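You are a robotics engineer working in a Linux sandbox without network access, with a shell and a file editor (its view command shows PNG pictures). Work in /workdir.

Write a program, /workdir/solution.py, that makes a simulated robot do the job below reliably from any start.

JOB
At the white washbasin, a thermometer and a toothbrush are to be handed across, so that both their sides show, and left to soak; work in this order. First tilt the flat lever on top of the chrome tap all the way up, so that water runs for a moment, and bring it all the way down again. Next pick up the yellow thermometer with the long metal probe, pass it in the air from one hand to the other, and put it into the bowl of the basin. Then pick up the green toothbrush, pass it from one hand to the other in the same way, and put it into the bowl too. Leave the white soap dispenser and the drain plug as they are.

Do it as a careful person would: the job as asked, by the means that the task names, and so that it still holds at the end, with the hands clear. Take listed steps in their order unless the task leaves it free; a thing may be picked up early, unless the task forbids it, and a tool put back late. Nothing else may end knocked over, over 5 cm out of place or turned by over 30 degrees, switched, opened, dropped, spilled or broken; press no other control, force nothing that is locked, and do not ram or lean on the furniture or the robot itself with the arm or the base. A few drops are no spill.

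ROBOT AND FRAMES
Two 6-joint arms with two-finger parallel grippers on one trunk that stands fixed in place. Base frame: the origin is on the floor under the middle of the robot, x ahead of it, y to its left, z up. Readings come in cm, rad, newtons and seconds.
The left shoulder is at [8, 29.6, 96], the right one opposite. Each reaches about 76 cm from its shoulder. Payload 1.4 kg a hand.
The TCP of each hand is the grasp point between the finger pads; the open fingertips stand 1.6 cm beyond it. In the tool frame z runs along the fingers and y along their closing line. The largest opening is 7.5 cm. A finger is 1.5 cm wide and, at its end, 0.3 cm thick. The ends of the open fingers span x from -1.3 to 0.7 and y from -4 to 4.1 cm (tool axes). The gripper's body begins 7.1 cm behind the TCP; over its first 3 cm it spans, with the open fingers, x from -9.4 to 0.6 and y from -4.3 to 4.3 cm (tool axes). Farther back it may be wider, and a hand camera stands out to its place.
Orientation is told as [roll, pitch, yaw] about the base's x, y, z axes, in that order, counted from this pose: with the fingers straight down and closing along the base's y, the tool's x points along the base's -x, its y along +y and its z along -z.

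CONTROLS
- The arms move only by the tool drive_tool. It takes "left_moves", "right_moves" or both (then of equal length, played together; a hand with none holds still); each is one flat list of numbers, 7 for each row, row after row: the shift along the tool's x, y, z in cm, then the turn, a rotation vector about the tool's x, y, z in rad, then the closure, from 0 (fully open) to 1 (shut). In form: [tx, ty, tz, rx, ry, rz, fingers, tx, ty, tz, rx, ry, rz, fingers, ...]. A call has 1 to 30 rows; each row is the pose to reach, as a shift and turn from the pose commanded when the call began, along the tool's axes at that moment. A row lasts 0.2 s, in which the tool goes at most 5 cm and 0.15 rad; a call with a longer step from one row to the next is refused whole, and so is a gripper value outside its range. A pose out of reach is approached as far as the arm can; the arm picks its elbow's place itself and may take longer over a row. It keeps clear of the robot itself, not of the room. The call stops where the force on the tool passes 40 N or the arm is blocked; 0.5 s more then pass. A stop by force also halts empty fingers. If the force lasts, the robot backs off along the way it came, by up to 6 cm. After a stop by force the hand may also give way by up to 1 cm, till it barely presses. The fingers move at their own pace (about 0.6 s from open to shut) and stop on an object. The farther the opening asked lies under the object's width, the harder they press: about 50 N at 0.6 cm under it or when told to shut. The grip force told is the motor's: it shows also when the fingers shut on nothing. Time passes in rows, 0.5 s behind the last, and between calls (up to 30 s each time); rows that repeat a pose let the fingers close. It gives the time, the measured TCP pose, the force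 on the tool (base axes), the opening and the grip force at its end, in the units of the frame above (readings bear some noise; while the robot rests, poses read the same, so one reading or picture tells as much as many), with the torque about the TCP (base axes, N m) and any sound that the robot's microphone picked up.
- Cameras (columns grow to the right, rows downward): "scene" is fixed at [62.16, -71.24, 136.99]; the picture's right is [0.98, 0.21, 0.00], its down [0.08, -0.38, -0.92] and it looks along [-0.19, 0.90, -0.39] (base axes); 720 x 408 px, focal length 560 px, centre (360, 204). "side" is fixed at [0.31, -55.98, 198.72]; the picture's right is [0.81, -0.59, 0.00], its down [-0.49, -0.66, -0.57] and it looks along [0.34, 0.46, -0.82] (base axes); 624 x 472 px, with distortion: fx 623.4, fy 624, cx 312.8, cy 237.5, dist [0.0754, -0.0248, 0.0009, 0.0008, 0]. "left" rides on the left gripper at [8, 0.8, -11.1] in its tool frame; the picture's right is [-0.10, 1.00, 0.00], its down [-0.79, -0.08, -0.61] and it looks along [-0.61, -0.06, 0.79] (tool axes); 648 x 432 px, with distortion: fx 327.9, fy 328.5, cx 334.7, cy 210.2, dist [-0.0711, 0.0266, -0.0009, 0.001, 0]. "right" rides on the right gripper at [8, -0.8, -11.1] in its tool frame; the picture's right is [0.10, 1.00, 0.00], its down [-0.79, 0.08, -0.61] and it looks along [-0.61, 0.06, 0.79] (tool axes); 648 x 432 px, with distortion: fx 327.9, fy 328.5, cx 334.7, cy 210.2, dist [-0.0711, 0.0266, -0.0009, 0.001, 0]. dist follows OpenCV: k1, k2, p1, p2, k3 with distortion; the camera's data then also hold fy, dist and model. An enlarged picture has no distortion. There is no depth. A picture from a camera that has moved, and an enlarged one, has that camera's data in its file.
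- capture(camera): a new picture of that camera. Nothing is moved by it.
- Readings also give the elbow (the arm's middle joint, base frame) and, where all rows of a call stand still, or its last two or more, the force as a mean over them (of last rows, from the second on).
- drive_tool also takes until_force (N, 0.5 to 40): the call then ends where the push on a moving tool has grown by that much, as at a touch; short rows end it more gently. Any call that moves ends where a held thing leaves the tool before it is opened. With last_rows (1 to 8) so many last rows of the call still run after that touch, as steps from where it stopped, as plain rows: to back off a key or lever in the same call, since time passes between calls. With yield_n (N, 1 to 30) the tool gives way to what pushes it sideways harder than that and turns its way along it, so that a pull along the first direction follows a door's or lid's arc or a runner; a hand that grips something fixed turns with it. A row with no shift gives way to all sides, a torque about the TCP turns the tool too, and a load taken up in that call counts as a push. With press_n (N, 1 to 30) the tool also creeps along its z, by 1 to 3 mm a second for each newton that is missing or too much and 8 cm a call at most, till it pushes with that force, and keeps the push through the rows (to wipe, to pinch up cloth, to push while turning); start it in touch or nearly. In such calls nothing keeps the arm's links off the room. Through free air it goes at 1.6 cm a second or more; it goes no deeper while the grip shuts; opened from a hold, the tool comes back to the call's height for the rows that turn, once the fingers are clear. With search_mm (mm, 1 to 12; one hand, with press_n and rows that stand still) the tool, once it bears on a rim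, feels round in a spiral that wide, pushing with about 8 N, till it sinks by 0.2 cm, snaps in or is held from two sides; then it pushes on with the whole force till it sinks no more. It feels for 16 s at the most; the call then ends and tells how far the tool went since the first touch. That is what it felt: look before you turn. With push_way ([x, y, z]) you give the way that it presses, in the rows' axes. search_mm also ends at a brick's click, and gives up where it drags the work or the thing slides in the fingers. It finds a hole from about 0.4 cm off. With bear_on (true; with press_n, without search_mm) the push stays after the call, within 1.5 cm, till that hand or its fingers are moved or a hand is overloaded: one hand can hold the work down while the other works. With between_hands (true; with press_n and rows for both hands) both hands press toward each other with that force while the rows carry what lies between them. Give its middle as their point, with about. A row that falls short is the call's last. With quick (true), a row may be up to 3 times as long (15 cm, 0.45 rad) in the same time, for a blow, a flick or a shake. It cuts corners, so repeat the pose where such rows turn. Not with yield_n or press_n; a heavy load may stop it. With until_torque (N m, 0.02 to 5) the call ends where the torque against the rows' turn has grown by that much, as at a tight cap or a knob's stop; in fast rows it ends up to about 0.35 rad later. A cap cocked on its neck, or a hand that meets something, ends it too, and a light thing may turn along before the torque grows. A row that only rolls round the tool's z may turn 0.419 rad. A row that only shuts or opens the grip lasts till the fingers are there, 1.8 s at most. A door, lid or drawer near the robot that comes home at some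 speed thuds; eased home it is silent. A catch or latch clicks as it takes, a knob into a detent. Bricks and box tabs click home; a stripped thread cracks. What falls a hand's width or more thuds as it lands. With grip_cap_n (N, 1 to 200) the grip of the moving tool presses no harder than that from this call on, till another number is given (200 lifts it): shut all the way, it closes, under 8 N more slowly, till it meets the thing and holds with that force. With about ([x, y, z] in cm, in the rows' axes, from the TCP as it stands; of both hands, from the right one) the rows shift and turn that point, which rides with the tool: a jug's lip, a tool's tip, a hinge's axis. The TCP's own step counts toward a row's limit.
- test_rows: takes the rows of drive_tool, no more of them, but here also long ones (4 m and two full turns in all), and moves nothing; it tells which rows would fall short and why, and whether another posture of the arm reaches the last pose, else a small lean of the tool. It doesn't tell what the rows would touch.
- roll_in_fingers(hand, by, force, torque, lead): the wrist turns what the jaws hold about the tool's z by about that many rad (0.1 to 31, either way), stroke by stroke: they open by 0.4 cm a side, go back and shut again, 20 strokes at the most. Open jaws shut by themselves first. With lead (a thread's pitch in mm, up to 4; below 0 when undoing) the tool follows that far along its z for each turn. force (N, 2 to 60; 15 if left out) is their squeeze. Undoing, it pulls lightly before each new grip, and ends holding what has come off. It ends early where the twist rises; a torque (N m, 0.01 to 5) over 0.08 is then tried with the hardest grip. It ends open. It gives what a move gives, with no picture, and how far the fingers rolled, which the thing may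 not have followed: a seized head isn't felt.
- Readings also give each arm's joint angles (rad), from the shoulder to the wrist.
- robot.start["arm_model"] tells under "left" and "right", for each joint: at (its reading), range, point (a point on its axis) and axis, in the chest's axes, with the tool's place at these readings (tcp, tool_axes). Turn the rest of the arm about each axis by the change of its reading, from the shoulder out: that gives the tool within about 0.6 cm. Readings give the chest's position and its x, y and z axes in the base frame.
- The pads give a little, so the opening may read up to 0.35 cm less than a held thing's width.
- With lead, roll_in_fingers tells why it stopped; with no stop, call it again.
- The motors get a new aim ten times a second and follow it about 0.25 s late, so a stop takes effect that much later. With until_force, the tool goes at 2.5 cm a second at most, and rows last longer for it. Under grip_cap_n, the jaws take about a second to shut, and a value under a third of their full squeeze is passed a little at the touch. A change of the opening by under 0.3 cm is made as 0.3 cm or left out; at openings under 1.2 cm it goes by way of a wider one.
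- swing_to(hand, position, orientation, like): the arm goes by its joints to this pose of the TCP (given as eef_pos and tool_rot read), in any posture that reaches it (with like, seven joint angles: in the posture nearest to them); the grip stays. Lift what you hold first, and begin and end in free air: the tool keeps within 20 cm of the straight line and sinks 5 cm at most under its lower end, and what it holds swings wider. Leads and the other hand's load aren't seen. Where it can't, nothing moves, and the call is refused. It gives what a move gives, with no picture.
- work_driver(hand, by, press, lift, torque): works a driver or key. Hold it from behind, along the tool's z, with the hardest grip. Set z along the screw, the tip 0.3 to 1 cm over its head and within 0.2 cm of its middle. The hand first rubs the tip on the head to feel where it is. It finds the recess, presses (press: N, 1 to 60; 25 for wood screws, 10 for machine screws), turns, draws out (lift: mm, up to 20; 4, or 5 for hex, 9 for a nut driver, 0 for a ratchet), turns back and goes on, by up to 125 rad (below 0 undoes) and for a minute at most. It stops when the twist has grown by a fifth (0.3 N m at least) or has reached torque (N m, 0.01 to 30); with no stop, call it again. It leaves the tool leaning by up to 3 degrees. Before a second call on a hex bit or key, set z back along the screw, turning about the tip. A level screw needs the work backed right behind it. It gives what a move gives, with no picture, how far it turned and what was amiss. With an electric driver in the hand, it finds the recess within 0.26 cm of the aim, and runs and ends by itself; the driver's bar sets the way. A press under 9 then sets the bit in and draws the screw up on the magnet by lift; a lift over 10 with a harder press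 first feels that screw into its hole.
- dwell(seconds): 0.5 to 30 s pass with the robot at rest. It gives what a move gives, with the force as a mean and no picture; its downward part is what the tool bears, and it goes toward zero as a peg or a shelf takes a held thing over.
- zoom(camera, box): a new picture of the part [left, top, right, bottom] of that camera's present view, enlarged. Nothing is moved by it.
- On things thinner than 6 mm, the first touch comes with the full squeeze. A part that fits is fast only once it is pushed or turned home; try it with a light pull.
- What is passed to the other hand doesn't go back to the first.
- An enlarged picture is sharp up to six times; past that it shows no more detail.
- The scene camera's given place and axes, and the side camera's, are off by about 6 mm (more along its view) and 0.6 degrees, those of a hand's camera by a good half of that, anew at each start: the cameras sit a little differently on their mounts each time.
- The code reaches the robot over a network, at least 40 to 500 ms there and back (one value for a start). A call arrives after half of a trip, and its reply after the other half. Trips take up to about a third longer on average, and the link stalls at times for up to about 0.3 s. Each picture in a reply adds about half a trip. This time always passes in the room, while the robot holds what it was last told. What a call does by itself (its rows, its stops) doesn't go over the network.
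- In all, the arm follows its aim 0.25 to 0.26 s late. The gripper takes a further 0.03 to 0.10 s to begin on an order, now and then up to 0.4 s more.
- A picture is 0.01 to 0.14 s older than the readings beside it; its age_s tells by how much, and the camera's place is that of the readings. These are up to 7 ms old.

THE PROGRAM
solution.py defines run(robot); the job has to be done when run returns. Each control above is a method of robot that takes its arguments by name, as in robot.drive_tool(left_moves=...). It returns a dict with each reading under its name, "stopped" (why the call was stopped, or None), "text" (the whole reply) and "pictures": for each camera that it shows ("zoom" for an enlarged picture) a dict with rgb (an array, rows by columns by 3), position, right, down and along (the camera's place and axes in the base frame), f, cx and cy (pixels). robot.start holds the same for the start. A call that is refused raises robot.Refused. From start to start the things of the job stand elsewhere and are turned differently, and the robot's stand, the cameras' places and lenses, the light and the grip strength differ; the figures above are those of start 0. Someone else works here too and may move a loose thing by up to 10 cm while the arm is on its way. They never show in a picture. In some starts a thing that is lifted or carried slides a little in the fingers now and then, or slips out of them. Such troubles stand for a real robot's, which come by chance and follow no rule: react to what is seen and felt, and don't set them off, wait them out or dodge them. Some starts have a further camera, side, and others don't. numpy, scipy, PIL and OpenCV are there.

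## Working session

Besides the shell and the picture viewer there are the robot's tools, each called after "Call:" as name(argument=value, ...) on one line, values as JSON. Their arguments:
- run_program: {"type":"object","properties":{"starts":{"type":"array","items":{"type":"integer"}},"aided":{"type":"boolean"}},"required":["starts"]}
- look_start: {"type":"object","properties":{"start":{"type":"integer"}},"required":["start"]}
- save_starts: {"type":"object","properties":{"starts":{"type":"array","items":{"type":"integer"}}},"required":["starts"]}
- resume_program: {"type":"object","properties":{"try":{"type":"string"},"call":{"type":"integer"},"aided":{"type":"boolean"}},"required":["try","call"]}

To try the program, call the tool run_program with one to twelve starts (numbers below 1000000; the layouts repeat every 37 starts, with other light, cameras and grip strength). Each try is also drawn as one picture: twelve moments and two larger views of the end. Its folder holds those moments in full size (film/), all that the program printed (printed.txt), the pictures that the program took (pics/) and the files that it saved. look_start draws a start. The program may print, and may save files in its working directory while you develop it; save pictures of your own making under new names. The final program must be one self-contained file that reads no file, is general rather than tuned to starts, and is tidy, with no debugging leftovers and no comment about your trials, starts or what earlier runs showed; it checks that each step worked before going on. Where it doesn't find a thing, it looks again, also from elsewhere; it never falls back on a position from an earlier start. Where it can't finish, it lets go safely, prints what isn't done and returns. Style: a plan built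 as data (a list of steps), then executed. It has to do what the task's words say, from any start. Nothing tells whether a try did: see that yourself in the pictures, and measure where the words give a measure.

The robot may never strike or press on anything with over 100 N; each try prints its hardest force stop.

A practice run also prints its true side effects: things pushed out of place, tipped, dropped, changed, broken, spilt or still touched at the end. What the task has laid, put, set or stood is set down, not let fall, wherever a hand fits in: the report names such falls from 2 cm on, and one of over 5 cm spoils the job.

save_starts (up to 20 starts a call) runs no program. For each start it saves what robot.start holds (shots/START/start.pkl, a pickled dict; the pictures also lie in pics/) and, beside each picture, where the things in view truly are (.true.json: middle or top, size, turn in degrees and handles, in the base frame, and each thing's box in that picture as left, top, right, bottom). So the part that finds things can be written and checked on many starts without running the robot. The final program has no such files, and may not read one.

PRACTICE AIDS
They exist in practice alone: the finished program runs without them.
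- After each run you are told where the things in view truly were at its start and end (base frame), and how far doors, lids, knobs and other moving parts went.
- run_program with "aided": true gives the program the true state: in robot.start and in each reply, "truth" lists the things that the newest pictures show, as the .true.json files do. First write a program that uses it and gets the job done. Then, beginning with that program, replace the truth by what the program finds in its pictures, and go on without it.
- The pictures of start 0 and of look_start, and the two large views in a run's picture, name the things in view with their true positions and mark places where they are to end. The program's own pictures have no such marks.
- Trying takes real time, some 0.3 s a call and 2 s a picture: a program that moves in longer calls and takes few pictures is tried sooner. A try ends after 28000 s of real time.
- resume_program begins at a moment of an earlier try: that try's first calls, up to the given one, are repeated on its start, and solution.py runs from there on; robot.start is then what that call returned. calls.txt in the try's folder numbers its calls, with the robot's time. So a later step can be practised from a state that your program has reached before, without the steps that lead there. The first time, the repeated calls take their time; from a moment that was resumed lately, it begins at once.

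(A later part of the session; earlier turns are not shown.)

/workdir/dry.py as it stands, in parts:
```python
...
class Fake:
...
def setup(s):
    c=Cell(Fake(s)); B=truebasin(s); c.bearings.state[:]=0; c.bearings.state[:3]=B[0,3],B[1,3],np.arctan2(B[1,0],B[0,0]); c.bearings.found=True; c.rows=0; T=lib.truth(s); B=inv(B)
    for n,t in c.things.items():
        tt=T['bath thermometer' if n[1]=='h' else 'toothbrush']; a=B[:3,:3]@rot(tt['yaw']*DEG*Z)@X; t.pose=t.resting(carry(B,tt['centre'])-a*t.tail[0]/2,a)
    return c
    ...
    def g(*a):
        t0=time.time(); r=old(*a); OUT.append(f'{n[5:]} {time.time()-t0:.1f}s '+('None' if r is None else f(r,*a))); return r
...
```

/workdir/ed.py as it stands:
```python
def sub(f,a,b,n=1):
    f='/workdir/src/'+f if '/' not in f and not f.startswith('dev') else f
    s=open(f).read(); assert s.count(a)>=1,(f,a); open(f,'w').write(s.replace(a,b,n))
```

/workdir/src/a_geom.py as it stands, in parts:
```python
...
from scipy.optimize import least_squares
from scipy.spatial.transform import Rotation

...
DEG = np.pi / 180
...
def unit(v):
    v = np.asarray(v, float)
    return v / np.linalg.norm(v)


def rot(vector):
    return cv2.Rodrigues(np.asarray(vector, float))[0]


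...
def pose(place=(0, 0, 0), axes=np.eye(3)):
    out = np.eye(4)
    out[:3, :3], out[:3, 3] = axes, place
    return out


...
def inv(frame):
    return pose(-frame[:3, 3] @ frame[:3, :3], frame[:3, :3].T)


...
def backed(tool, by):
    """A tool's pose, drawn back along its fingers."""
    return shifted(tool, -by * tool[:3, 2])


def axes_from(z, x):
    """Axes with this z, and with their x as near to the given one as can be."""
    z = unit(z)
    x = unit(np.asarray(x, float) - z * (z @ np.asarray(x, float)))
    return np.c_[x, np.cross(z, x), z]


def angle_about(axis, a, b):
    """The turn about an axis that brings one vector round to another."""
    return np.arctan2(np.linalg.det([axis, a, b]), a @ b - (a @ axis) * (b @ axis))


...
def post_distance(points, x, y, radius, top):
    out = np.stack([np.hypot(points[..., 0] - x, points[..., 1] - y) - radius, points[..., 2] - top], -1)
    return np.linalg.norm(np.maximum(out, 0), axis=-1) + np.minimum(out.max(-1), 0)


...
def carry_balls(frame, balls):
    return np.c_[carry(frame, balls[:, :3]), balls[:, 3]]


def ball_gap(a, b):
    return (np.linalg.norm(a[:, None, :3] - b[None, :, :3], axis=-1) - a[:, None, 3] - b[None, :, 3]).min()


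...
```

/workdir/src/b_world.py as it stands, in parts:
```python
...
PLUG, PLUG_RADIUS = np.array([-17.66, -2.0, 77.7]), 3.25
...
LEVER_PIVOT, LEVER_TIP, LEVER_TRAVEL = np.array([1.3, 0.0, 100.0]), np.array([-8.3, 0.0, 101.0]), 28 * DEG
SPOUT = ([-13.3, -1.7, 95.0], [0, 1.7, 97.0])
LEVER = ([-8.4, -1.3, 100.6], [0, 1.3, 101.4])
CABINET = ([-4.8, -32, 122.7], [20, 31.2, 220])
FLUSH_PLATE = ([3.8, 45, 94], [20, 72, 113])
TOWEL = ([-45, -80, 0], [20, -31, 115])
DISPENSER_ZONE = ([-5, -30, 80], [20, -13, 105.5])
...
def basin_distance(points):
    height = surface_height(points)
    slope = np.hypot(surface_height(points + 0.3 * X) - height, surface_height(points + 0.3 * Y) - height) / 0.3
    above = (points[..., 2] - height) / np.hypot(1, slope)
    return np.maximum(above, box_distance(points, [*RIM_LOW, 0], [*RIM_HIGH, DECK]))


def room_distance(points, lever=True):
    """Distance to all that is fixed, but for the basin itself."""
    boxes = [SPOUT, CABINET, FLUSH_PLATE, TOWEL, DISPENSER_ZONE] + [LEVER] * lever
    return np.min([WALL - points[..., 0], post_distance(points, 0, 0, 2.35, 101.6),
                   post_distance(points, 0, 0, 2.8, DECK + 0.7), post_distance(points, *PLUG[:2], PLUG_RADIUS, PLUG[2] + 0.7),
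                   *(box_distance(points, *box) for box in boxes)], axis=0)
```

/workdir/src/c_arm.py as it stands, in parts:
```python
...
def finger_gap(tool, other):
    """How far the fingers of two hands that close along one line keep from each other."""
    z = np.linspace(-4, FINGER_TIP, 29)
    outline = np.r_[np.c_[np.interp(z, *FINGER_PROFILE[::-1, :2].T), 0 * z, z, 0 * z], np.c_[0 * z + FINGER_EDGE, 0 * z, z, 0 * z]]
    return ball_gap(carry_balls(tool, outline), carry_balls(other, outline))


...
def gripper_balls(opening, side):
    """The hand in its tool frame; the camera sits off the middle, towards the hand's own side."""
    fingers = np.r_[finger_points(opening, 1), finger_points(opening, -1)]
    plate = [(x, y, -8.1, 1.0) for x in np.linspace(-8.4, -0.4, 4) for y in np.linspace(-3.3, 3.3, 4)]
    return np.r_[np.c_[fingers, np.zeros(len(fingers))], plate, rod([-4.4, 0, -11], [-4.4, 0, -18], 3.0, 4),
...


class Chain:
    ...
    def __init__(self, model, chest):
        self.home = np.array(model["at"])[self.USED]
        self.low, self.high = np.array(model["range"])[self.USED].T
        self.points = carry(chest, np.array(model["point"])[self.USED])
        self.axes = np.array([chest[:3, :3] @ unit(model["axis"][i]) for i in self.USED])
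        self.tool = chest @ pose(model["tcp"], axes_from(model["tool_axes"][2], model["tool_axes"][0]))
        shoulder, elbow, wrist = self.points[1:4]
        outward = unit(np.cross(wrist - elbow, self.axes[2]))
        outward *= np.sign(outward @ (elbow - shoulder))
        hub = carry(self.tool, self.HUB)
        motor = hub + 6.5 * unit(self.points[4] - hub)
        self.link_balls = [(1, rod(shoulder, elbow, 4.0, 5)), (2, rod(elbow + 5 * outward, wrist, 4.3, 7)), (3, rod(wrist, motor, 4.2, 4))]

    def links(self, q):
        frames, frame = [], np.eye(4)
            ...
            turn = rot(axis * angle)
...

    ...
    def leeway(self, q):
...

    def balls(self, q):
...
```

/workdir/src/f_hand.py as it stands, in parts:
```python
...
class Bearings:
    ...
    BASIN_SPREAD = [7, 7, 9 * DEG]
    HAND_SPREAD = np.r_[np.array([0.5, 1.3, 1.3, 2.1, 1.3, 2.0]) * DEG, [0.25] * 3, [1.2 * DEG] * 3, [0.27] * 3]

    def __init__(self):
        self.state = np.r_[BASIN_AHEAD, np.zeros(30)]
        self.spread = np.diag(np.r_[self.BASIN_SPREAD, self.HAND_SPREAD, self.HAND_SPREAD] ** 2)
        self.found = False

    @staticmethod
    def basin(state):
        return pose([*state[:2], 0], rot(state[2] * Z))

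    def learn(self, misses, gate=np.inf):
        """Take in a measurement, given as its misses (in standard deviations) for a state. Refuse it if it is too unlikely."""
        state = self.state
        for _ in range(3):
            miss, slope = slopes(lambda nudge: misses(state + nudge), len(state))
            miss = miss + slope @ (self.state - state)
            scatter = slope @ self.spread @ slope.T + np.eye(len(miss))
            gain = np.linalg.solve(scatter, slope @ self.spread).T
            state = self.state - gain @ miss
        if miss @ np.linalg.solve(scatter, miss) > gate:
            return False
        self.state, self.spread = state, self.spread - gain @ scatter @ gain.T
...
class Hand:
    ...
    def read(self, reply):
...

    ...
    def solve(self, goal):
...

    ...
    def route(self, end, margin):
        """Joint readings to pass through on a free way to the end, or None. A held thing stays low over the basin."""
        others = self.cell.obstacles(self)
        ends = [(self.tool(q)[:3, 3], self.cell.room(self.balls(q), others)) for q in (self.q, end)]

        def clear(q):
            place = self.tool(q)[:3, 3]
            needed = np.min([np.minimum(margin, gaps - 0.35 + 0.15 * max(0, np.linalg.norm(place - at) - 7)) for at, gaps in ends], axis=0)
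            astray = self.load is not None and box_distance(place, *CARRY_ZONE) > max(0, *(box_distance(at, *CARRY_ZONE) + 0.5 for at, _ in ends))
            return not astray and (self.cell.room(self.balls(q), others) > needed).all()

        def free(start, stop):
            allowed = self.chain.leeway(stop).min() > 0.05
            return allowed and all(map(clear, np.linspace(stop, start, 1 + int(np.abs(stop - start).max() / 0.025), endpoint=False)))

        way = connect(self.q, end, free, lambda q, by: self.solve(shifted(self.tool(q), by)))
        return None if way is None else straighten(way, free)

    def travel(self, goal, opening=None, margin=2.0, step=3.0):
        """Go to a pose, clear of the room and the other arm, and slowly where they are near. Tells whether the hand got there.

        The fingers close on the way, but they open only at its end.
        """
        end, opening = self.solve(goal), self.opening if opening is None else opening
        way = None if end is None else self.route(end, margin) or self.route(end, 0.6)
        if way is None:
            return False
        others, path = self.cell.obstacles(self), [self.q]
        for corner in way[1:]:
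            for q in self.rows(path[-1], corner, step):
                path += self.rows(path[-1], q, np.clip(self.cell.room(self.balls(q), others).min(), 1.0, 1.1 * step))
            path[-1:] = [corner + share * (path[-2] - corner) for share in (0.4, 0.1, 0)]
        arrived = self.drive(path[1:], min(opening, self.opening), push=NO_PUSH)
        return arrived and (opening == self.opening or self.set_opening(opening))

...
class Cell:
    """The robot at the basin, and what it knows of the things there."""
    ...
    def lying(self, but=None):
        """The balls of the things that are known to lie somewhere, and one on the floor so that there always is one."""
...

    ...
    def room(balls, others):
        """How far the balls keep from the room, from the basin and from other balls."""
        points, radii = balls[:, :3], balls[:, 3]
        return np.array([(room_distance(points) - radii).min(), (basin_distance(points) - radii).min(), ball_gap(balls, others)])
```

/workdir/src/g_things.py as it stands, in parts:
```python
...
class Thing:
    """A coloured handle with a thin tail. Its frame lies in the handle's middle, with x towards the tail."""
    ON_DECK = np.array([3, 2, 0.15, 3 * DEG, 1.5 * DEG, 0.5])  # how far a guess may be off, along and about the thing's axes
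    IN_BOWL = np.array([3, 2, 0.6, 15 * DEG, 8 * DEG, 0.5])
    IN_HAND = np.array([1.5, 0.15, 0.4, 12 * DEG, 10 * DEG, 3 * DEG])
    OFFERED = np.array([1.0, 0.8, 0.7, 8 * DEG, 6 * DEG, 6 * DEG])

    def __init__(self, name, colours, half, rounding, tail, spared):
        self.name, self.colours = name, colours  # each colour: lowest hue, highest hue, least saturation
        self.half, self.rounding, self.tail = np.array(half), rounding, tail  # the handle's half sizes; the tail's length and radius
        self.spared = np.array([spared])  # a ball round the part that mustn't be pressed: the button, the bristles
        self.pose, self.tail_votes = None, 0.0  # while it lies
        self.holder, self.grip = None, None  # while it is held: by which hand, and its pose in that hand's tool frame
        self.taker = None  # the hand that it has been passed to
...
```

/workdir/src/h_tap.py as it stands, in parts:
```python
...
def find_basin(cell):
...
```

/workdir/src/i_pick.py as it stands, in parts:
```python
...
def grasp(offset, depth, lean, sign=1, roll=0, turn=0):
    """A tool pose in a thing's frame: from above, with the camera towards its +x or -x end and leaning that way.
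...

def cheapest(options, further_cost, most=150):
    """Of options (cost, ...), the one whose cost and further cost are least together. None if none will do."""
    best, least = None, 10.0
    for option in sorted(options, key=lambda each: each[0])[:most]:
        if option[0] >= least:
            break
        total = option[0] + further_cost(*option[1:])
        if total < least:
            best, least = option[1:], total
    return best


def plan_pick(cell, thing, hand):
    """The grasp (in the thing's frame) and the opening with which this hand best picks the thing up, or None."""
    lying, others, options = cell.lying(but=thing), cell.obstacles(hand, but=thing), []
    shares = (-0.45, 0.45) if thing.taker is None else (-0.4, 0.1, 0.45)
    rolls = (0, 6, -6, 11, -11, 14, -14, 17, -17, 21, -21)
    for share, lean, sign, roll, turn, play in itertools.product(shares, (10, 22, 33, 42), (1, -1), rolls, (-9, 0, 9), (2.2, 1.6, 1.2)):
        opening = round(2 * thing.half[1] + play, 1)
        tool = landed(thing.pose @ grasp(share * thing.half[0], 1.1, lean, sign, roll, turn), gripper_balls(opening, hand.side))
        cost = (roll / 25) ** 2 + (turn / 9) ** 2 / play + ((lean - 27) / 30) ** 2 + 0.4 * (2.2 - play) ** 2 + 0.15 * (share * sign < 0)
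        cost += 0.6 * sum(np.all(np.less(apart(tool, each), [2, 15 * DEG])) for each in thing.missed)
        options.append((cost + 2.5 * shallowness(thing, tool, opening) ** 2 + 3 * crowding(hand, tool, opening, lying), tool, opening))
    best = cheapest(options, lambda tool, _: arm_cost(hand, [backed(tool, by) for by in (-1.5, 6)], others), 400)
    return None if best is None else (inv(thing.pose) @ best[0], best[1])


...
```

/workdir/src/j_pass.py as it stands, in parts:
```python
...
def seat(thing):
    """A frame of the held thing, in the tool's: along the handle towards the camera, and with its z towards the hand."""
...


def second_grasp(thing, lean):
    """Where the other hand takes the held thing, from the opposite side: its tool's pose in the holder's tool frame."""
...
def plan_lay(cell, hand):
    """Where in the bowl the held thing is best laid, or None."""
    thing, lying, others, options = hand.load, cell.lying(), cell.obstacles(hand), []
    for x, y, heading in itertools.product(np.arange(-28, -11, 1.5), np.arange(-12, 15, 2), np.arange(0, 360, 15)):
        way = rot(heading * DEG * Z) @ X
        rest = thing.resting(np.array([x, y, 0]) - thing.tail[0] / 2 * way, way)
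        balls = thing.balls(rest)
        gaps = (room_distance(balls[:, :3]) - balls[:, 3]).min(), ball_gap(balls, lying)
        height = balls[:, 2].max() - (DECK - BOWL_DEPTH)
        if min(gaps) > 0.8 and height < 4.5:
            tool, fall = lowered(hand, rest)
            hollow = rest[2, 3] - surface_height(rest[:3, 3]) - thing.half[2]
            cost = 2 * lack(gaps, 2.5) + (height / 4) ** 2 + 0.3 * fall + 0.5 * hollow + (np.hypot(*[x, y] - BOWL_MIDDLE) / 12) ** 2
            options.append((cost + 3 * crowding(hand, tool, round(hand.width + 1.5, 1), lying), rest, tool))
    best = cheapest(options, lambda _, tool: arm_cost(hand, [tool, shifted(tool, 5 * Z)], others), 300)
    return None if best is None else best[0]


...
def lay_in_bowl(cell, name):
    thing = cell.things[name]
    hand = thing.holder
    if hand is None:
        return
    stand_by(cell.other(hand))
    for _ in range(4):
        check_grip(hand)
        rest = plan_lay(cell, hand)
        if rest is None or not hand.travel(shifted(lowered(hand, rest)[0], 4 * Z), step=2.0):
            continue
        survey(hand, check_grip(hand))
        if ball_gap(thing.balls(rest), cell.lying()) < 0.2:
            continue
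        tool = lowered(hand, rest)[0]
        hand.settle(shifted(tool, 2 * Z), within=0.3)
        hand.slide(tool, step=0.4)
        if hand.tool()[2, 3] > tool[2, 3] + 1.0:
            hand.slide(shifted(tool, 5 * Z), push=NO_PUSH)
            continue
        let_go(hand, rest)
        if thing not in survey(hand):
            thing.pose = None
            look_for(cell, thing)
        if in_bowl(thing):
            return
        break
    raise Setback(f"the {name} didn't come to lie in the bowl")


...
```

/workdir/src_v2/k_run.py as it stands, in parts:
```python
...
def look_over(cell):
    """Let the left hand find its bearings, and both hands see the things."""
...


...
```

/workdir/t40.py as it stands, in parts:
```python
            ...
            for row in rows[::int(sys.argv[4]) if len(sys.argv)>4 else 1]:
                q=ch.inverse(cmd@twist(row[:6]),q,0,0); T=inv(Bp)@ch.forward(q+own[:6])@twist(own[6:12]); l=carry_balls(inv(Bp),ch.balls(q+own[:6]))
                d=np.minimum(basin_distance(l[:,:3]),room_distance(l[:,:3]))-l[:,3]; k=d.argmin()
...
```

```bash
cd /workdir && python3 - <<'E'
from ed import sub
sub('c_arm.py','''        outward = unit(np.cross''','''        self.low[2] = self.home[2] - abs(angle_about(self.axes[2], elbow - shoulder, wrist - elbow))  # the stretched elbow
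        outward = unit(np.cross''')
sub('b_world.py','SPOUT = ([-13.3, -1.7, 95.0], [0, 1.7, 97.0])','SPOUT = ([-14.0, -2.3, 94.6], [0, 2.3, 97.6])')
sub('a_geom.py','''def ball_gap(a, b):
    return (np.linalg.norm(a[:, None, :3] - b[None, :, :3], axis=-1) - a[:, None, 3] - b[None, :, 3]).min()
''','''def ball_gaps(a, b):
    """For each of the first balls, its gap to the nearest of the others."""
    return (cdist(a[:, :3], b[:, :3]) - b[:, 3]).min(1) - a[:, 3]
''')
sub('a_geom.py','from scipy.spatial.transform','from scipy.spatial.distance import cdist\nfrom scipy.spatial.transform')
sub('c_arm.py','ball_gap(carry_balls(tool, outline), carry_balls(other, outline))','ball_gaps(carry_balls(tool, outline), carry_balls(other, outline)).min()')
sub('i_pick.py','ball_gap(balls, others)]','ball_gaps(balls, others).min()]')
sub('j_pass.py','ball_gap(balls, lying)','ball_gaps(balls, lying).min()')
sub('j_pass.py','ball_gap(thing.balls(rest), cell.lying())','ball_gaps(thing.balls(rest), cell.lying()).min()')
sub('f_hand.py','''    @staticmethod
    def room(balls, others):
        """How far the balls keep from the room, from the basin and from other balls."""
        points, radii = balls[:, :3], balls[:, 3]
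        return np.array([(room_distance(points) - radii).min(), (basin_distance(points) - radii).min(), ball_gap(balls, others)])''','''    @staticmethod
    def gaps(balls, others):
        """How far each ball keeps from the room, from the basin and from the other balls."""
        return np.array([room_distance(balls[:, :3]) - balls[:, 3], basin_distance(balls[:, :3]) - balls[:, 3], ball_gaps(balls, others)])

    @staticmethod
    def room(balls, others):
        return Cell.gaps(balls, others).min(1)''')
sub('f_hand.py','''        ends = [(self.tool(q)[:3, 3], self.cell.room(self.balls(q), others)) for q in (self.q, end)]
''','''        ends = [(self.tool(q)[:3, 3], self.cell.gaps(self.balls(q), others)) for q in (self.q, end)]
''')
sub('f_hand.py','''(self.cell.room(self.balls(q), others) > needed).all()''','''(self.cell.gaps(self.balls(q), others) > needed).all()''')
sub('f_hand.py','''self.route(end, margin) or self.route(end, 0.6)''','''self.route(end, margin) or self.route(end, 1.2) or self.route(end, 0.6)''')
sub('i_pick.py','''def cheapest(options, further_cost, most=150):''','''def cheapest(options, further_cost):''')
sub('i_pick.py','''key=lambda each: each[0])[:most]:''','''key=lambda each: each[0]):''')
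sub('i_pick.py',''', others), 400)''',''', others))''')
sub('j_pass.py',''', others), 300)''',''', others))''')
sub('g_things.py','OFFERED = np.array([1.0, 0.8, 0.7, 8 * DEG,','OFFERED = np.array([1.0, 0.8, 0.7, 1.5 * DEG,')
E
grep -n "lever=True\|lever)" src/b_world.py; grep -n "room_distance(" src/*.py | cut -c1-120
sed -i 's/ch.inverse(cmd@twist(row\[:6\]),q,0,0)/ch.inverse(cmd@twist(row[:6]),0,-.05)/' t28.py t32.py t40.py
cat > t43.py <<'E'
"""hand-over poses: for typical grips, the best by margins over a fine grid"""
exec(open('/workdir/dry.py').read().split("if __name__")[0])
c=setup(0); find_basin(c); look_over(c)
for n,off,sign,lean in (('thermometer',1.9,-1,19),('thermometer',1.9,1,35),('thermometer',-1.9,-1,35),('thermometer',-1.9,1,30),('toothbrush',2.8,1,33),('toothbrush',-2.8,-1,33),('toothbrush',2.8,-1,33)):
    t=c.things[n]; g,k=c.left,c.right; t.grip=inv(grasp(off,1.1,lean,sign)); res=[]; held=np.r_[gripper_balls(6.0,1),t.balls(t.grip)]; lying=c.lying()
    for tl in (15,28):
        second=second_grasp(t,tl); both0=np.r_[held,carry_balls(second,gripper_balls(7.5,-1))]
        for x,y,z,hd,roll in itertools.product((-16,-19,-22,-25),(2,6,10,14),(94,),(105,120,135,150,165,180),(-10,0,10)):
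            tool=pose([x,y,z],rot(hd*DEG*Z)@rot(roll*DEG*X)@axes_from(-Y,X))@inv(seat(t)); qs=[g.solve(tool)]+[k.solve(backed(tool@second,b)) for b in (-2,0,8)]
            if any(q is None for q in qs): continue
            room=c.room(carry_balls(tool,both0),lying).min(); lg=min(c.room(h.links(q),lying).min() for h,q in zip((g,k,k,k),qs))
            if room>2.5 and lg>3: res.append((min(g.chain.leeway(qs[0]).min(),*(k.chain.leeway(q).min() for q in qs[1:])),x,y,hd,roll,tl,room,lg,post_distance(t.balls(tool@t.grip)[:,:3]*[1,1,0],*PLUG[:2],3.25,90).min()))
    print(n,off,sign,lean,len(res)); res=np.array(sorted(res,reverse=True)); print(res[:3]); print(res[res[:,-1]>2][:2])
E
python3 t43.py
```

```text
37:def room_distance(points, lever=True):
src/b_world.py:37:def room_distance(points, lever=True):
src/f_hand.py:316:        return np.array([room_distance(balls[:, :3]) - balls[:, 3], basin_distance(balls[:, :3]) - bal
src/i_pick.py:24:    gaps = [(room_distance(balls[:, :3]) - balls[:, 3]).min(), (basin_distance(balls[upper, :3]) - ball
src/j_pass.py:111:        gaps = (room_distance(balls[:, :3]) - balls[:, 3]).min(), ball_gaps(balls, lying).min()
thermometer 1.9 -1 19 3
[[  0.24 -16.    14.   150.     0.    28.     2.6    4.    11.44]
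 [  0.18 -19.    14.   150.     0.    28.     2.6    4.     9.94]
 [  0.12 -22.    14.   150.     0.    28.     3.77   4.29   8.44]]
[[  0.24 -16.    14.   150.     0.    28.     2.6    4.    11.44]
 [  0.18 -19.    14.   150.     0.    28.     2.6    4.     9.94]]
thermometer 1.9 1 35 21
[[  0.26 -19.     6.   120.     0.    15.     2.57   3.81   1.65]
 [  0.24 -22.     2.   135.     0.    28.     4.77   3.21  -0.94]
 [  0.24 -22.     6.   135.     0.    28.     4.18   4.02   2.49]]
[[  0.24 -22.     6.   135.     0.    28.     4.18   4.02   2.49]
 [  0.23 -16.    10.   120.     0.    15.     2.6    4.     6.28]]
thermometer -1.9 -1 35 4
[[  0.24 -22.     2.   135.     0.    28.     2.55   3.21  -2.83]
 [  0.21 -22.     6.   120.     0.    15.     2.69   3.8   -2.88]
 [  0.18 -25.     2.   135.     0.    28.     4.58   3.19  -0.89]]
[]
thermometer -1.9 1 30 15
[[  0.23 -16.    14.   150.     0.    28.     2.6    4.    11.73]
 [  0.23 -16.    10.   135.     0.    15.     2.6    4.     7.1 ]
 [  0.21 -16.    14.   135.     0.    15.     2.6    4.    10.85]]
[[  0.23 -16.    14.   150.     0.    28.     2.6    4.    11.73]
 [  0.23 -16.    10.   135.     0.    15.     2.6    4.     7.1 ]]
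toothbrush 2.8 1 33 17
[[  0.24 -16.    10.   135.     0.    28.     2.6    4.     6.55]
 [  0.24 -22.     2.   135.     0.    28.     3.46   3.32  -2.91]
 [  0.22 -22.     6.   135.     0.    28.     3.46   4.07   0.76]]
[[  0.24 -16.    10.   135.     0.    28.     2.6    4.     6.55]
 [  0.19 -19.    10.   135.     0.    28.     3.3    4.     5.18]]
toothbrush -2.8 -1 33 3
[[  0.18 -25.     2.   135.     0.    28.     4.     3.29  -0.87]
 [  0.14 -25.     6.   120.     0.    15.     3.47   4.    -0.89]
 [  0.12 -25.    14.   135.     0.    15.     2.52   4.39   4.45]]
[[  0.12 -25.    14.   135.     0.    15.     2.52   4.39   4.45]]
toothbrush 2.8 -1 33 7
[[  0.23 -16.    14.   150.     0.    28.     2.6    4.    11.44]
 [  0.22 -16.    14.   135.     0.    15.     2.6    4.     9.24]
 [  0.19 -19.    14.   150.     0.    28.     2.6    4.     9.94]]
[[  0.23 -16.    14.   150.     0.    28.     2.6    4.    11.44]
 [  0.22 -16.    14.   135.     0.    15.     2.6    4.     9.24]]
```

```bash
cd /workdir && python3 - <<'E'
from ed import sub
sub('b_world.py','def room_distance(points, lever=True):','def room_distance(points):')
sub('b_world.py','boxes = [SPOUT, CABINET, FLUSH_PLATE, TOWEL, DISPENSER_ZONE] + [LEVER] * lever','boxes = SPOUT, LEVER, CABINET, FLUSH_PLATE, TOWEL, DISPENSER_ZONE')
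E
cat > t44.py <<'E'
"""hand-over poses: continuous search"""
exec(open('/workdir/dry.py').read().split("if __name__")[0])
c=setup(0); find_basin(c); look_over(c); rng=np.random.default_rng(0)
lo=np.array([-26,0,90,90,-40,-50,15]); hi=np.array([-15,14,95,200,40,50,32])
for n,off,sign,lean in (('thermometer',1.9,-1,19),('thermometer',1.9,1,35),('thermometer',-1.9,-1,35),('thermometer',-1.9,1,30),('toothbrush',2.8,1,33),('toothbrush',-2.8,-1,33),('toothbrush',2.8,-1,33)):
    t=c.things[n]; g,k=c.left,c.right; t.grip=inv(grasp(off,1.1,lean,sign)); held=np.r_[gripper_balls(6.0,1),t.balls(t.grip)]; lying=c.lying(); S={l:second_grasp(t,l) for l in range(15,33)}
    def ev(p):
        x,y,z,hd,roll,pitch,tl=p; second=S[int(tl)]
        tool=pose([x,y,z],rot(hd*DEG*Z)@rot(-pitch*DEG*Y)@rot(roll*DEG*X)@axes_from(-Y,X))@inv(seat(t)); qs=[g.solve(tool)]+[k.solve(backed(tool@second,b)) for b in (-2,8)]
        if any(q is None for q in qs): return -9,0,0,0,0
        room=c.room(carry_balls(tool,np.r_[held,carry_balls(second,gripper_balls(7.5,-1))]),lying).min(); lg=min(c.room(h.links(q),lying).min() for h,q in zip((g,k,k),qs))
        m=min(g.chain.leeway(qs[0]).min(),*(k.chain.leeway(q).min() for q in qs[1:]))
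        return m-.15*max(0,3-room)-.15*max(0,3.2-lg),m,room,lg,post_distance(t.balls(tool@t.grip)[:,:3]*[1,1,0],*PLUG[:2],3.25,90).min()
    P=rng.uniform(lo,hi,(1500,7)); E=np.array([ev(p)[0] for p in P])
    for it in range(7):
        top=P[np.argsort(-E)[:12]]; N=np.clip(top[rng.integers(12,size=200)]+rng.normal(0,1,(200,7))*(hi-lo)*.07,lo,hi); P=np.r_[P,N]; E=np.r_[E,[ev(p)[0] for p in N]]
    print(n,off,sign,lean); [print('   ',P[i].round(0),np.array(ev(P[i]))) for i in np.argsort(-E)[[0,15]]]
E
python3 t44.py
```

```text
thermometer 1.9 -1 19
    [-23.   8.  95. 122.   1.  12.  24.] [ 0.37  0.37  3.05  4.03 -2.09]
    [-23.  12.  94. 133.   1.  13.  26.] [0.33 0.33 3.13 4.54 1.84]
thermometer 1.9 1 35
    [-21.   5.  94. 122.   1.   8.  24.] [0.41 0.41 4.62 4.75 0.88]
    [-19.   7.  94. 118.   1.  13.  24.] [0.39 0.39 2.99 5.53 2.27]
thermometer -1.9 -1 35
    [-21.   5.  94. 121.   2.  11.  31.] [ 0.39  0.39  3.04  5.63 -2.77]
    [-22.   5.  94. 121.   0.  14.  28.] [ 0.38  0.38  4.2   5.46 -2.88]
thermometer -1.9 1 30
    [-19.   9.  95. 137.  -0.   9.  32.] [0.4  0.4  3.18 6.45 5.34]
    [-19.   9.  95. 133.   1.   7.  32.] [0.36 0.36 3.34 5.35 5.2 ]
toothbrush 2.8 1 33
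    [-20.  10.  94. 124.   2.   8.  17.] [0.4  0.4  3.89 5.18 4.59]
    [-20.  11.  92. 132.   0.  10.  24.] [0.37 0.37 3.27 3.16 5.59]
toothbrush -2.8 -1 33
    [-22.   5.  95. 116.   3.   4.  18.] [ 0.4   0.4   3.44  4.09 -2.44]
    [-22.   5.  95. 111.   3.  17.  15.] [ 0.36  0.36  4.53  6.91 -1.92]
toothbrush 2.8 -1 33
    [-23.  13.  95. 133.  -1.  14.  28.] [0.36 0.36 3.38 8.24 4.03]
    [-22.  12.  93. 133.  -0.  16.  28.] [0.34 0.34 3.42 6.16 2.8 ]
```

```bash
cd /workdir && ls && wc -l src/*.py && cat build.sh
```

```text
__pycache__
ba.pkl
base.py
build.sh
cr.py
dev.py
devtail.py
dry.py
e1.py
e2.py
e3.py
ed.py
fits.pkl
gm.py
grid.py
hv.py
lib.py
mont.py
o.txt
o1.txt
o2.txt
pics
pv.py
runs
shots
solution.py
src
src_v1
src_v2
start0
summ.py
t1.py
t10.py
t11.py
t12.py
t13.py
t14.py
t15.py
t16.py
t17.py
t18.py
t19.py
t2.py
t20.py
t21.py
t22.py
t23.py
t24.py
t25.py
t26.py
t27.py
t28.py
t29.py
t3.py
t30.py
t31.py
t32.py
t33.py
t34.py
t35.py
t36.py
t37.py
t38.py
t39.py
t4.py
t40.py
t41.py
t42.py
t43.py
t44.py
t5.py
t6.py
t7.py
t8.py
t9.py
v
views.pkl
x1.py
x2.py
x3.py
x4.py
  118 src/a_geom.py
   44 src/b_world.py
  116 src/c_arm.py
  149 src/d_view.py
  137 src/e_locate.py
  320 src/f_hand.py
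  171 src/g_things.py
  109 src/h_tap.py
  177 src/i_pick.py
  165 src/j_pass.py
   57 src/k_run.py
 1563 total
#!/bin/sh
# build.sh [extra files]: the program, with development tails if given
cd /workdir; cat src/[a-y]_*.py "$@" > solution.py; python3 -m py_compile solution.py
```

```bash
cd /workdir && cat src/a_geom.py src/b_world.py src/c_arm.py
```

```text
"""Run the tap for a moment, then hand the thermometer and the toothbrush across and lay them in the bowl.

Lengths are in cm. Poses are 4 x 4 matrices. The work is planned in the basin's frame: its origin is on the
floor under the tap, its x points at the wall, its y to the left and its z up. The hand cameras find that frame,
and the true pose of each hand in it, from the overflow, the plug, the rim and the tile joints.
"""
import collections
import contextlib
import functools
import itertools

import cv2
import numpy as np
from scipy import ndimage
from scipy.optimize import least_squares
from scipy.spatial.distance import cdist
from scipy.spatial.transform import Rotation

X, Y, Z = np.eye(3)
DEG = np.pi / 180


# ---------------------------------------------------------------- geometry

def unit(v):
    v = np.asarray(v, float)
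    return v / np.linalg.norm(v)


def rot(vector):
    return cv2.Rodrigues(np.asarray(vector, float))[0]


def rotvec(matrix):
    return Rotation.from_matrix(matrix).as_rotvec()


def pose(place=(0, 0, 0), axes=np.eye(3)):
    out = np.eye(4)
    out[:3, :3], out[:3, 3] = axes, place
    return out


def twist(six):
    """The pose that is shifted by the first three numbers and turned by the last three."""
    return pose(six[:3], rot(six[3:]))


def untwist(frame):
    return np.r_[frame[:3, 3], rotvec(frame[:3, :3])]


def inv(frame):
    return pose(-frame[:3, 3] @ frame[:3, :3], frame[:3, :3].T)


def carry(frame, points):
    return np.asarray(points, float) @ frame[:3, :3].T + frame[:3, 3]


def shifted(frame, by):
    return pose(frame[:3, 3] + by, frame[:3, :3])


def backed(tool, by):
    """A tool's pose, drawn back along its fingers."""
    return shifted(tool, -by * tool[:3, 2])


def axes_from(z, x):
    """Axes with this z, and with their x as near to the given one as can be."""
    z = unit(z)
    x = unit(np.asarray(x, float) - z * (z @ np.asarray(x, float)))
    return np.c_[x, np.cross(z, x), z]


def angle_about(axis, a, b):
    """The turn about an axis that brings one vector round to another."""
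    return np.arctan2(np.linalg.det([axis, a, b]), a @ b - (a @ axis) * (b @ axis))


def between(a, b, share):
    turn = rotvec(a[:3, :3].T @ b[:3, :3])
    return pose(a[:3, 3] + share * (b[:3, 3] - a[:3, 3]), a[:3, :3] @ rot(share * turn))


def apart(a, b):
    """Distance and angle between two poses."""
    return np.linalg.norm(a[:3, 3] - b[:3, 3]), np.linalg.norm(rotvec(a[:3, :3].T @ b[:3, :3]))


def box_distance(points, low, high):
    out = np.maximum(np.subtract(low, points), points - high)
    return np.linalg.norm(np.maximum(out, 0), axis=-1) + np.minimum(out.max(-1), 0)


def post_distance(points, x, y, radius, top):
    out = np.stack([np.hypot(points[..., 0] - x, points[..., 1] - y) - radius, points[..., 2] - top], -1)
    return np.linalg.norm(np.maximum(out, 0), axis=-1) + np.minimum(out.max(-1), 0)


def rod(start, end, radius, count):
    """Balls (x, y, z, radius) along a line."""
    return np.c_[np.linspace(start, end, count), np.full(count, radius)]


def carry_balls(frame, balls):
    return np.c_[carry(frame, balls[:, :3]), balls[:, 3]]


def ball_gaps(a, b):
    """For each of the first balls, its gap to the nearest of the others."""
    return (cdist(a[:, :3], b[:, :3]) - b[:, 3]).min(1) - a[:, 3]


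def lack(gaps, wanted):
    """A cost for gaps that are smaller than wanted: 1 for each that is just closed."""
    return np.sum(np.maximum(0, 1 - np.divide(gaps, wanted)) ** 2)
# ---------------------------------------------------------------- the washbasin's shape, in its own frame

BASIN_AHEAD = [68.0, 1.0, 45 * DEG]  # where the robot first looks for the tap: its x, y and turn in the base frame
DECK = 85.7
WALL = 5.83
RIM_LOW, RIM_HIGH = np.array([-38.5, -30.1]), np.array([WALL, 29.4])
BOWL_MIDDLE, BOWL_HALF, BOWL_DEPTH = np.array([-19.8, -0.3]), np.array([14.6, 24.0]), 10.3
BOWL_PROFILE = np.array([[0, 75.4], [0.3, 75.65], [0.45, 75.9], [0.58, 76.35], [0.68, 77.15], [0.79, 78.1], [0.926, 82.3], [1, DECK]])
PLUG, PLUG_RADIUS = np.array([-17.66, -2.0, 77.7]), 3.25
PLUG_CAP = np.array([PLUG + rot(k * np.pi / 8 * Z) @ edge for k in range(16) for edge in (PLUG_RADIUS * X - 0.3 * Z, 2 * X + 0.7 * Z)])
LEVER_PIVOT, LEVER_TIP, LEVER_TRAVEL = np.array([1.3, 0.0, 100.0]), np.array([-8.3, 0.0, 101.0]), 28 * DEG
SPOUT = ([-14.0, -2.3, 94.6], [0, 2.3, 97.6])
LEVER = ([-8.4, -1.3, 100.6], [0, 1.3, 101.4])
CABINET = ([-4.8, -32, 122.7], [20, 31.2, 220])
FLUSH_PLATE = ([3.8, 45, 94], [20, 72, 113])
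TOWEL = ([-45, -80, 0], [20, -31, 115])
DISPENSER_ZONE = ([-5, -30, 80], [20, -13, 105.5])
CARRY_ZONE = ([-30, -18, 70], [6, 26, 98])


def bowl_radius(points):
    """0 in the middle of the bowl, 1 on its edge."""
    return ((np.abs(points[..., :2] - BOWL_MIDDLE) / BOWL_HALF) ** 4).sum(-1) ** 0.25


def surface_height(points):
    return np.interp(bowl_radius(points), *BOWL_PROFILE.T)


def basin_distance(points):
    height = surface_height(points)
    slope = np.hypot(surface_height(points + 0.3 * X) - height, surface_height(points + 0.3 * Y) - height) / 0.3
    above = (points[..., 2] - height) / np.hypot(1, slope)
    return np.maximum(above, box_distance(points, [*RIM_LOW, 0], [*RIM_HIGH, DECK]))


def room_distance(points):
    """Distance to all that is fixed, but for the basin itself."""
    boxes = SPOUT, LEVER, CABINET, FLUSH_PLATE, TOWEL, DISPENSER_ZONE
    return np.min([WALL - points[..., 0], post_distance(points, 0, 0, 2.35, 101.6),
                   post_distance(points, 0, 0, 2.8, DECK + 0.7), post_distance(points, *PLUG[:2], PLUG_RADIUS, PLUG[2] + 0.7),
                   *(box_distance(points, *box) for box in boxes)], axis=0)


# ---------------------------------------------------------------- the arm's shape and kinematics

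FINGER_TIP = 1.6
FULL_OPENING = 7.5
FINGER_PROFILE = np.array([  # along the tool's z: z, the back edge's x, thickness
    [1.6, -0.65, 0.3], [0.4, -1.8, 0.5], [-1.0, -3.2, 0.8], [-2.5, -4.7, 1.25], [-4.0, -6.4, 1.85],
    [-5.0, -8.5, 2.3], [-5.8, -9.4, 2.7], [-7.2, -9.4, 2.7]])
FINGER_EDGE = 0.65


def finger_points(opening, sign):
    points = [(x, sign * (opening / 2 + y), z) for z, back, thick in FINGER_PROFILE for y in (0, thick)
              for x in np.linspace(back, FINGER_EDGE, 2 + int(-back / 2.5))]
    return np.array(points)


def finger_gap(tool, other):
    """How far the fingers of two hands that close along one line keep from each other."""
    z = np.linspace(-4, FINGER_TIP, 29)
    outline = np.r_[np.c_[np.interp(z, *FINGER_PROFILE[::-1, :2].T), 0 * z, z, 0 * z], np.c_[0 * z + FINGER_EDGE, 0 * z, z, 0 * z]]
    return ball_gaps(carry_balls(tool, outline), carry_balls(other, outline)).min()


def gripper_hulls(opening):
    body = np.array(list(itertools.product((-9.4, FINGER_EDGE), (-4.5, 4.5), (-7, -9))))
    return [finger_points(opening, 1), finger_points(opening, -1), body]


@functools.lru_cache(maxsize=64)
def gripper_balls(opening, side):
    """The hand in its tool frame; the camera sits off the middle, towards the hand's own side."""
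    fingers = np.r_[finger_points(opening, 1), finger_points(opening, -1)]
    plate = [(x, y, -8.1, 1.0) for x in np.linspace(-8.4, -0.4, 4) for y in np.linspace(-3.3, 3.3, 4)]
    return np.r_[np.c_[fingers, np.zeros(len(fingers))], plate, rod([-4.4, 0, -11], [-4.4, 0, -18], 3.0, 4),
                 rod([0, 0, -12], [7, 0.8 * side, -12], 0.8, 4), [[8.6, 0.8 * side, -12.1, 1.9]]]


class Chain:
    """The six joints of one arm, in the base frame."""
    USED = [0, 1, 3, 4, 5, 6]
    HUB = [-4.4, 0, -16.6]  # where the last two axes meet, in the tool's frame

    def __init__(self, model, chest):
        self.home = np.array(model["at"])[self.USED]
        self.low, self.high = np.array(model["range"])[self.USED].T
        self.points = carry(chest, np.array(model["point"])[self.USED])
        self.axes = np.array([chest[:3, :3] @ unit(model["axis"][i]) for i in self.USED])
        self.tool = chest @ pose(model["tcp"], axes_from(model["tool_axes"][2], model["tool_axes"][0]))
        shoulder, elbow, wrist = self.points[1:4]
        self.low[2] = self.home[2] - abs(angle_about(self.axes[2], elbow - shoulder, wrist - elbow))  # the stretched elbow
        outward = unit(np.cross(wrist - elbow, self.axes[2]))
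        outward *= np.sign(outward @ (elbow - shoulder))
        hub = carry(self.tool, self.HUB)
        motor = hub + 6.5 * unit(self.points[4] - hub)
        self.link_balls = [(1, rod(shoulder, elbow, 4.0, 5)), (2, rod(elbow + 5 * outward, wrist, 4.3, 7)), (3, rod(wrist, motor, 4.2, 4))]

    def links(self, q):
        frames, frame = [], np.eye(4)
        for point, axis, angle in zip(self.points, self.axes, q - self.home):
            turn = rot(axis * angle)
            frame = frame @ pose(point - turn @ point, turn)
            frames.append(frame)
        return frames

    def forward(self, q):
        return self.links(q)[-1] @ self.tool

    def jacobian(self, q):
        """The tool's pose, and its shift and turn (base axes) for each joint's radian."""
        frames = np.array(self.links(q))
        tool = frames[-1] @ self.tool
        axes = np.einsum("nij,nj->ni", frames[:, :3, :3], self.axes)
        points = np.einsum("nij,nj->ni", frames[:, :3, :3], self.points) + frames[:, :3, 3]
        return tool, np.r_[np.cross(axes, tool[:3, 3] - points).T, axes.T]

    def rough(self, goal):
        """The joint angles for a tool pose, as if the axes were exactly parallel or square to each other."""
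        axes, (post, shoulder, elbow, wrist) = self.axes, self.points[:4]
        hub, motion = carry(self.tool, self.HUB), goal @ inv(self.tool)
        swing = angle_about(axes[0], hub - post, carry(motion, hub) - post)
        motion = pose(post, rot(-swing * axes[0])) @ pose(-post) @ motion
        last = motion[:3, :3] @ axes[5]
        fifth = np.cross(axes[1], last) * np.sign(np.linalg.det(axes[[1, 5, 4]]))
        pitch = angle_about(axes[1], axes[4], fifth)
        yaw = angle_about(unit(fifth), rot(pitch * axes[1]) @ axes[5], last)
        roll = angle_about(last, fifth, motion[:3, :3] @ axes[4])
        reach = carry(motion, hub) + rot(pitch * axes[1]) @ (wrist - hub) - shoulder
        upper, fore = elbow - shoulder, wrist - elbow
        cosine = (reach @ reach - upper @ upper - fore @ fore) / (2 * np.linalg.norm(upper) * np.linalg.norm(fore))
        bent = angle_about(axes[1], upper, fore)
        bend = np.sign(bent) * np.arccos(np.clip(cosine, -1, 1)) - bent
        raised = angle_about(axes[1], upper + rot(bend * axes[1]) @ fore, reach)
        turns = np.array([swing, raised, bend, pitch - raised - bend, yaw, roll]) * np.sign(np.r_[1, axes[1:4] @ axes[1], 1, 1])
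        return self.home + (turns + np.pi) % (2 * np.pi) - np.pi

    def inverse(self, goal, offsets, margin=0.07):
        """The joint readings that reach the goal when the joints stand off by the offsets, or None."""
        q = self.rough(goal) - offsets
        for _ in range(6):
            if self.leeway(q).min() < -0.1:
                break
            tool, jacobian = self.jacobian(q + offsets)
            miss = np.r_[goal[:3, 3] - tool[:3, 3], cv2.Rodrigues(goal[:3, :3] @ tool[:3, :3].T)[0].ravel()]
            if np.linalg.norm(miss[:3]) + 20 * np.linalg.norm(miss[3:]) < 0.01:
                return q if self.leeway(q).min() > margin else None
            q = q + np.clip(np.linalg.lstsq(jacobian, miss, rcond=None)[0], -0.3, 0.3)
        return None

    def leeway(self, q):
        return np.minimum(q - self.low, self.high - q)

    def balls(self, q):
        frames = self.links(q)
        return np.concatenate([carry_balls(frames[i], balls) for i, balls in self.link_balls])
```

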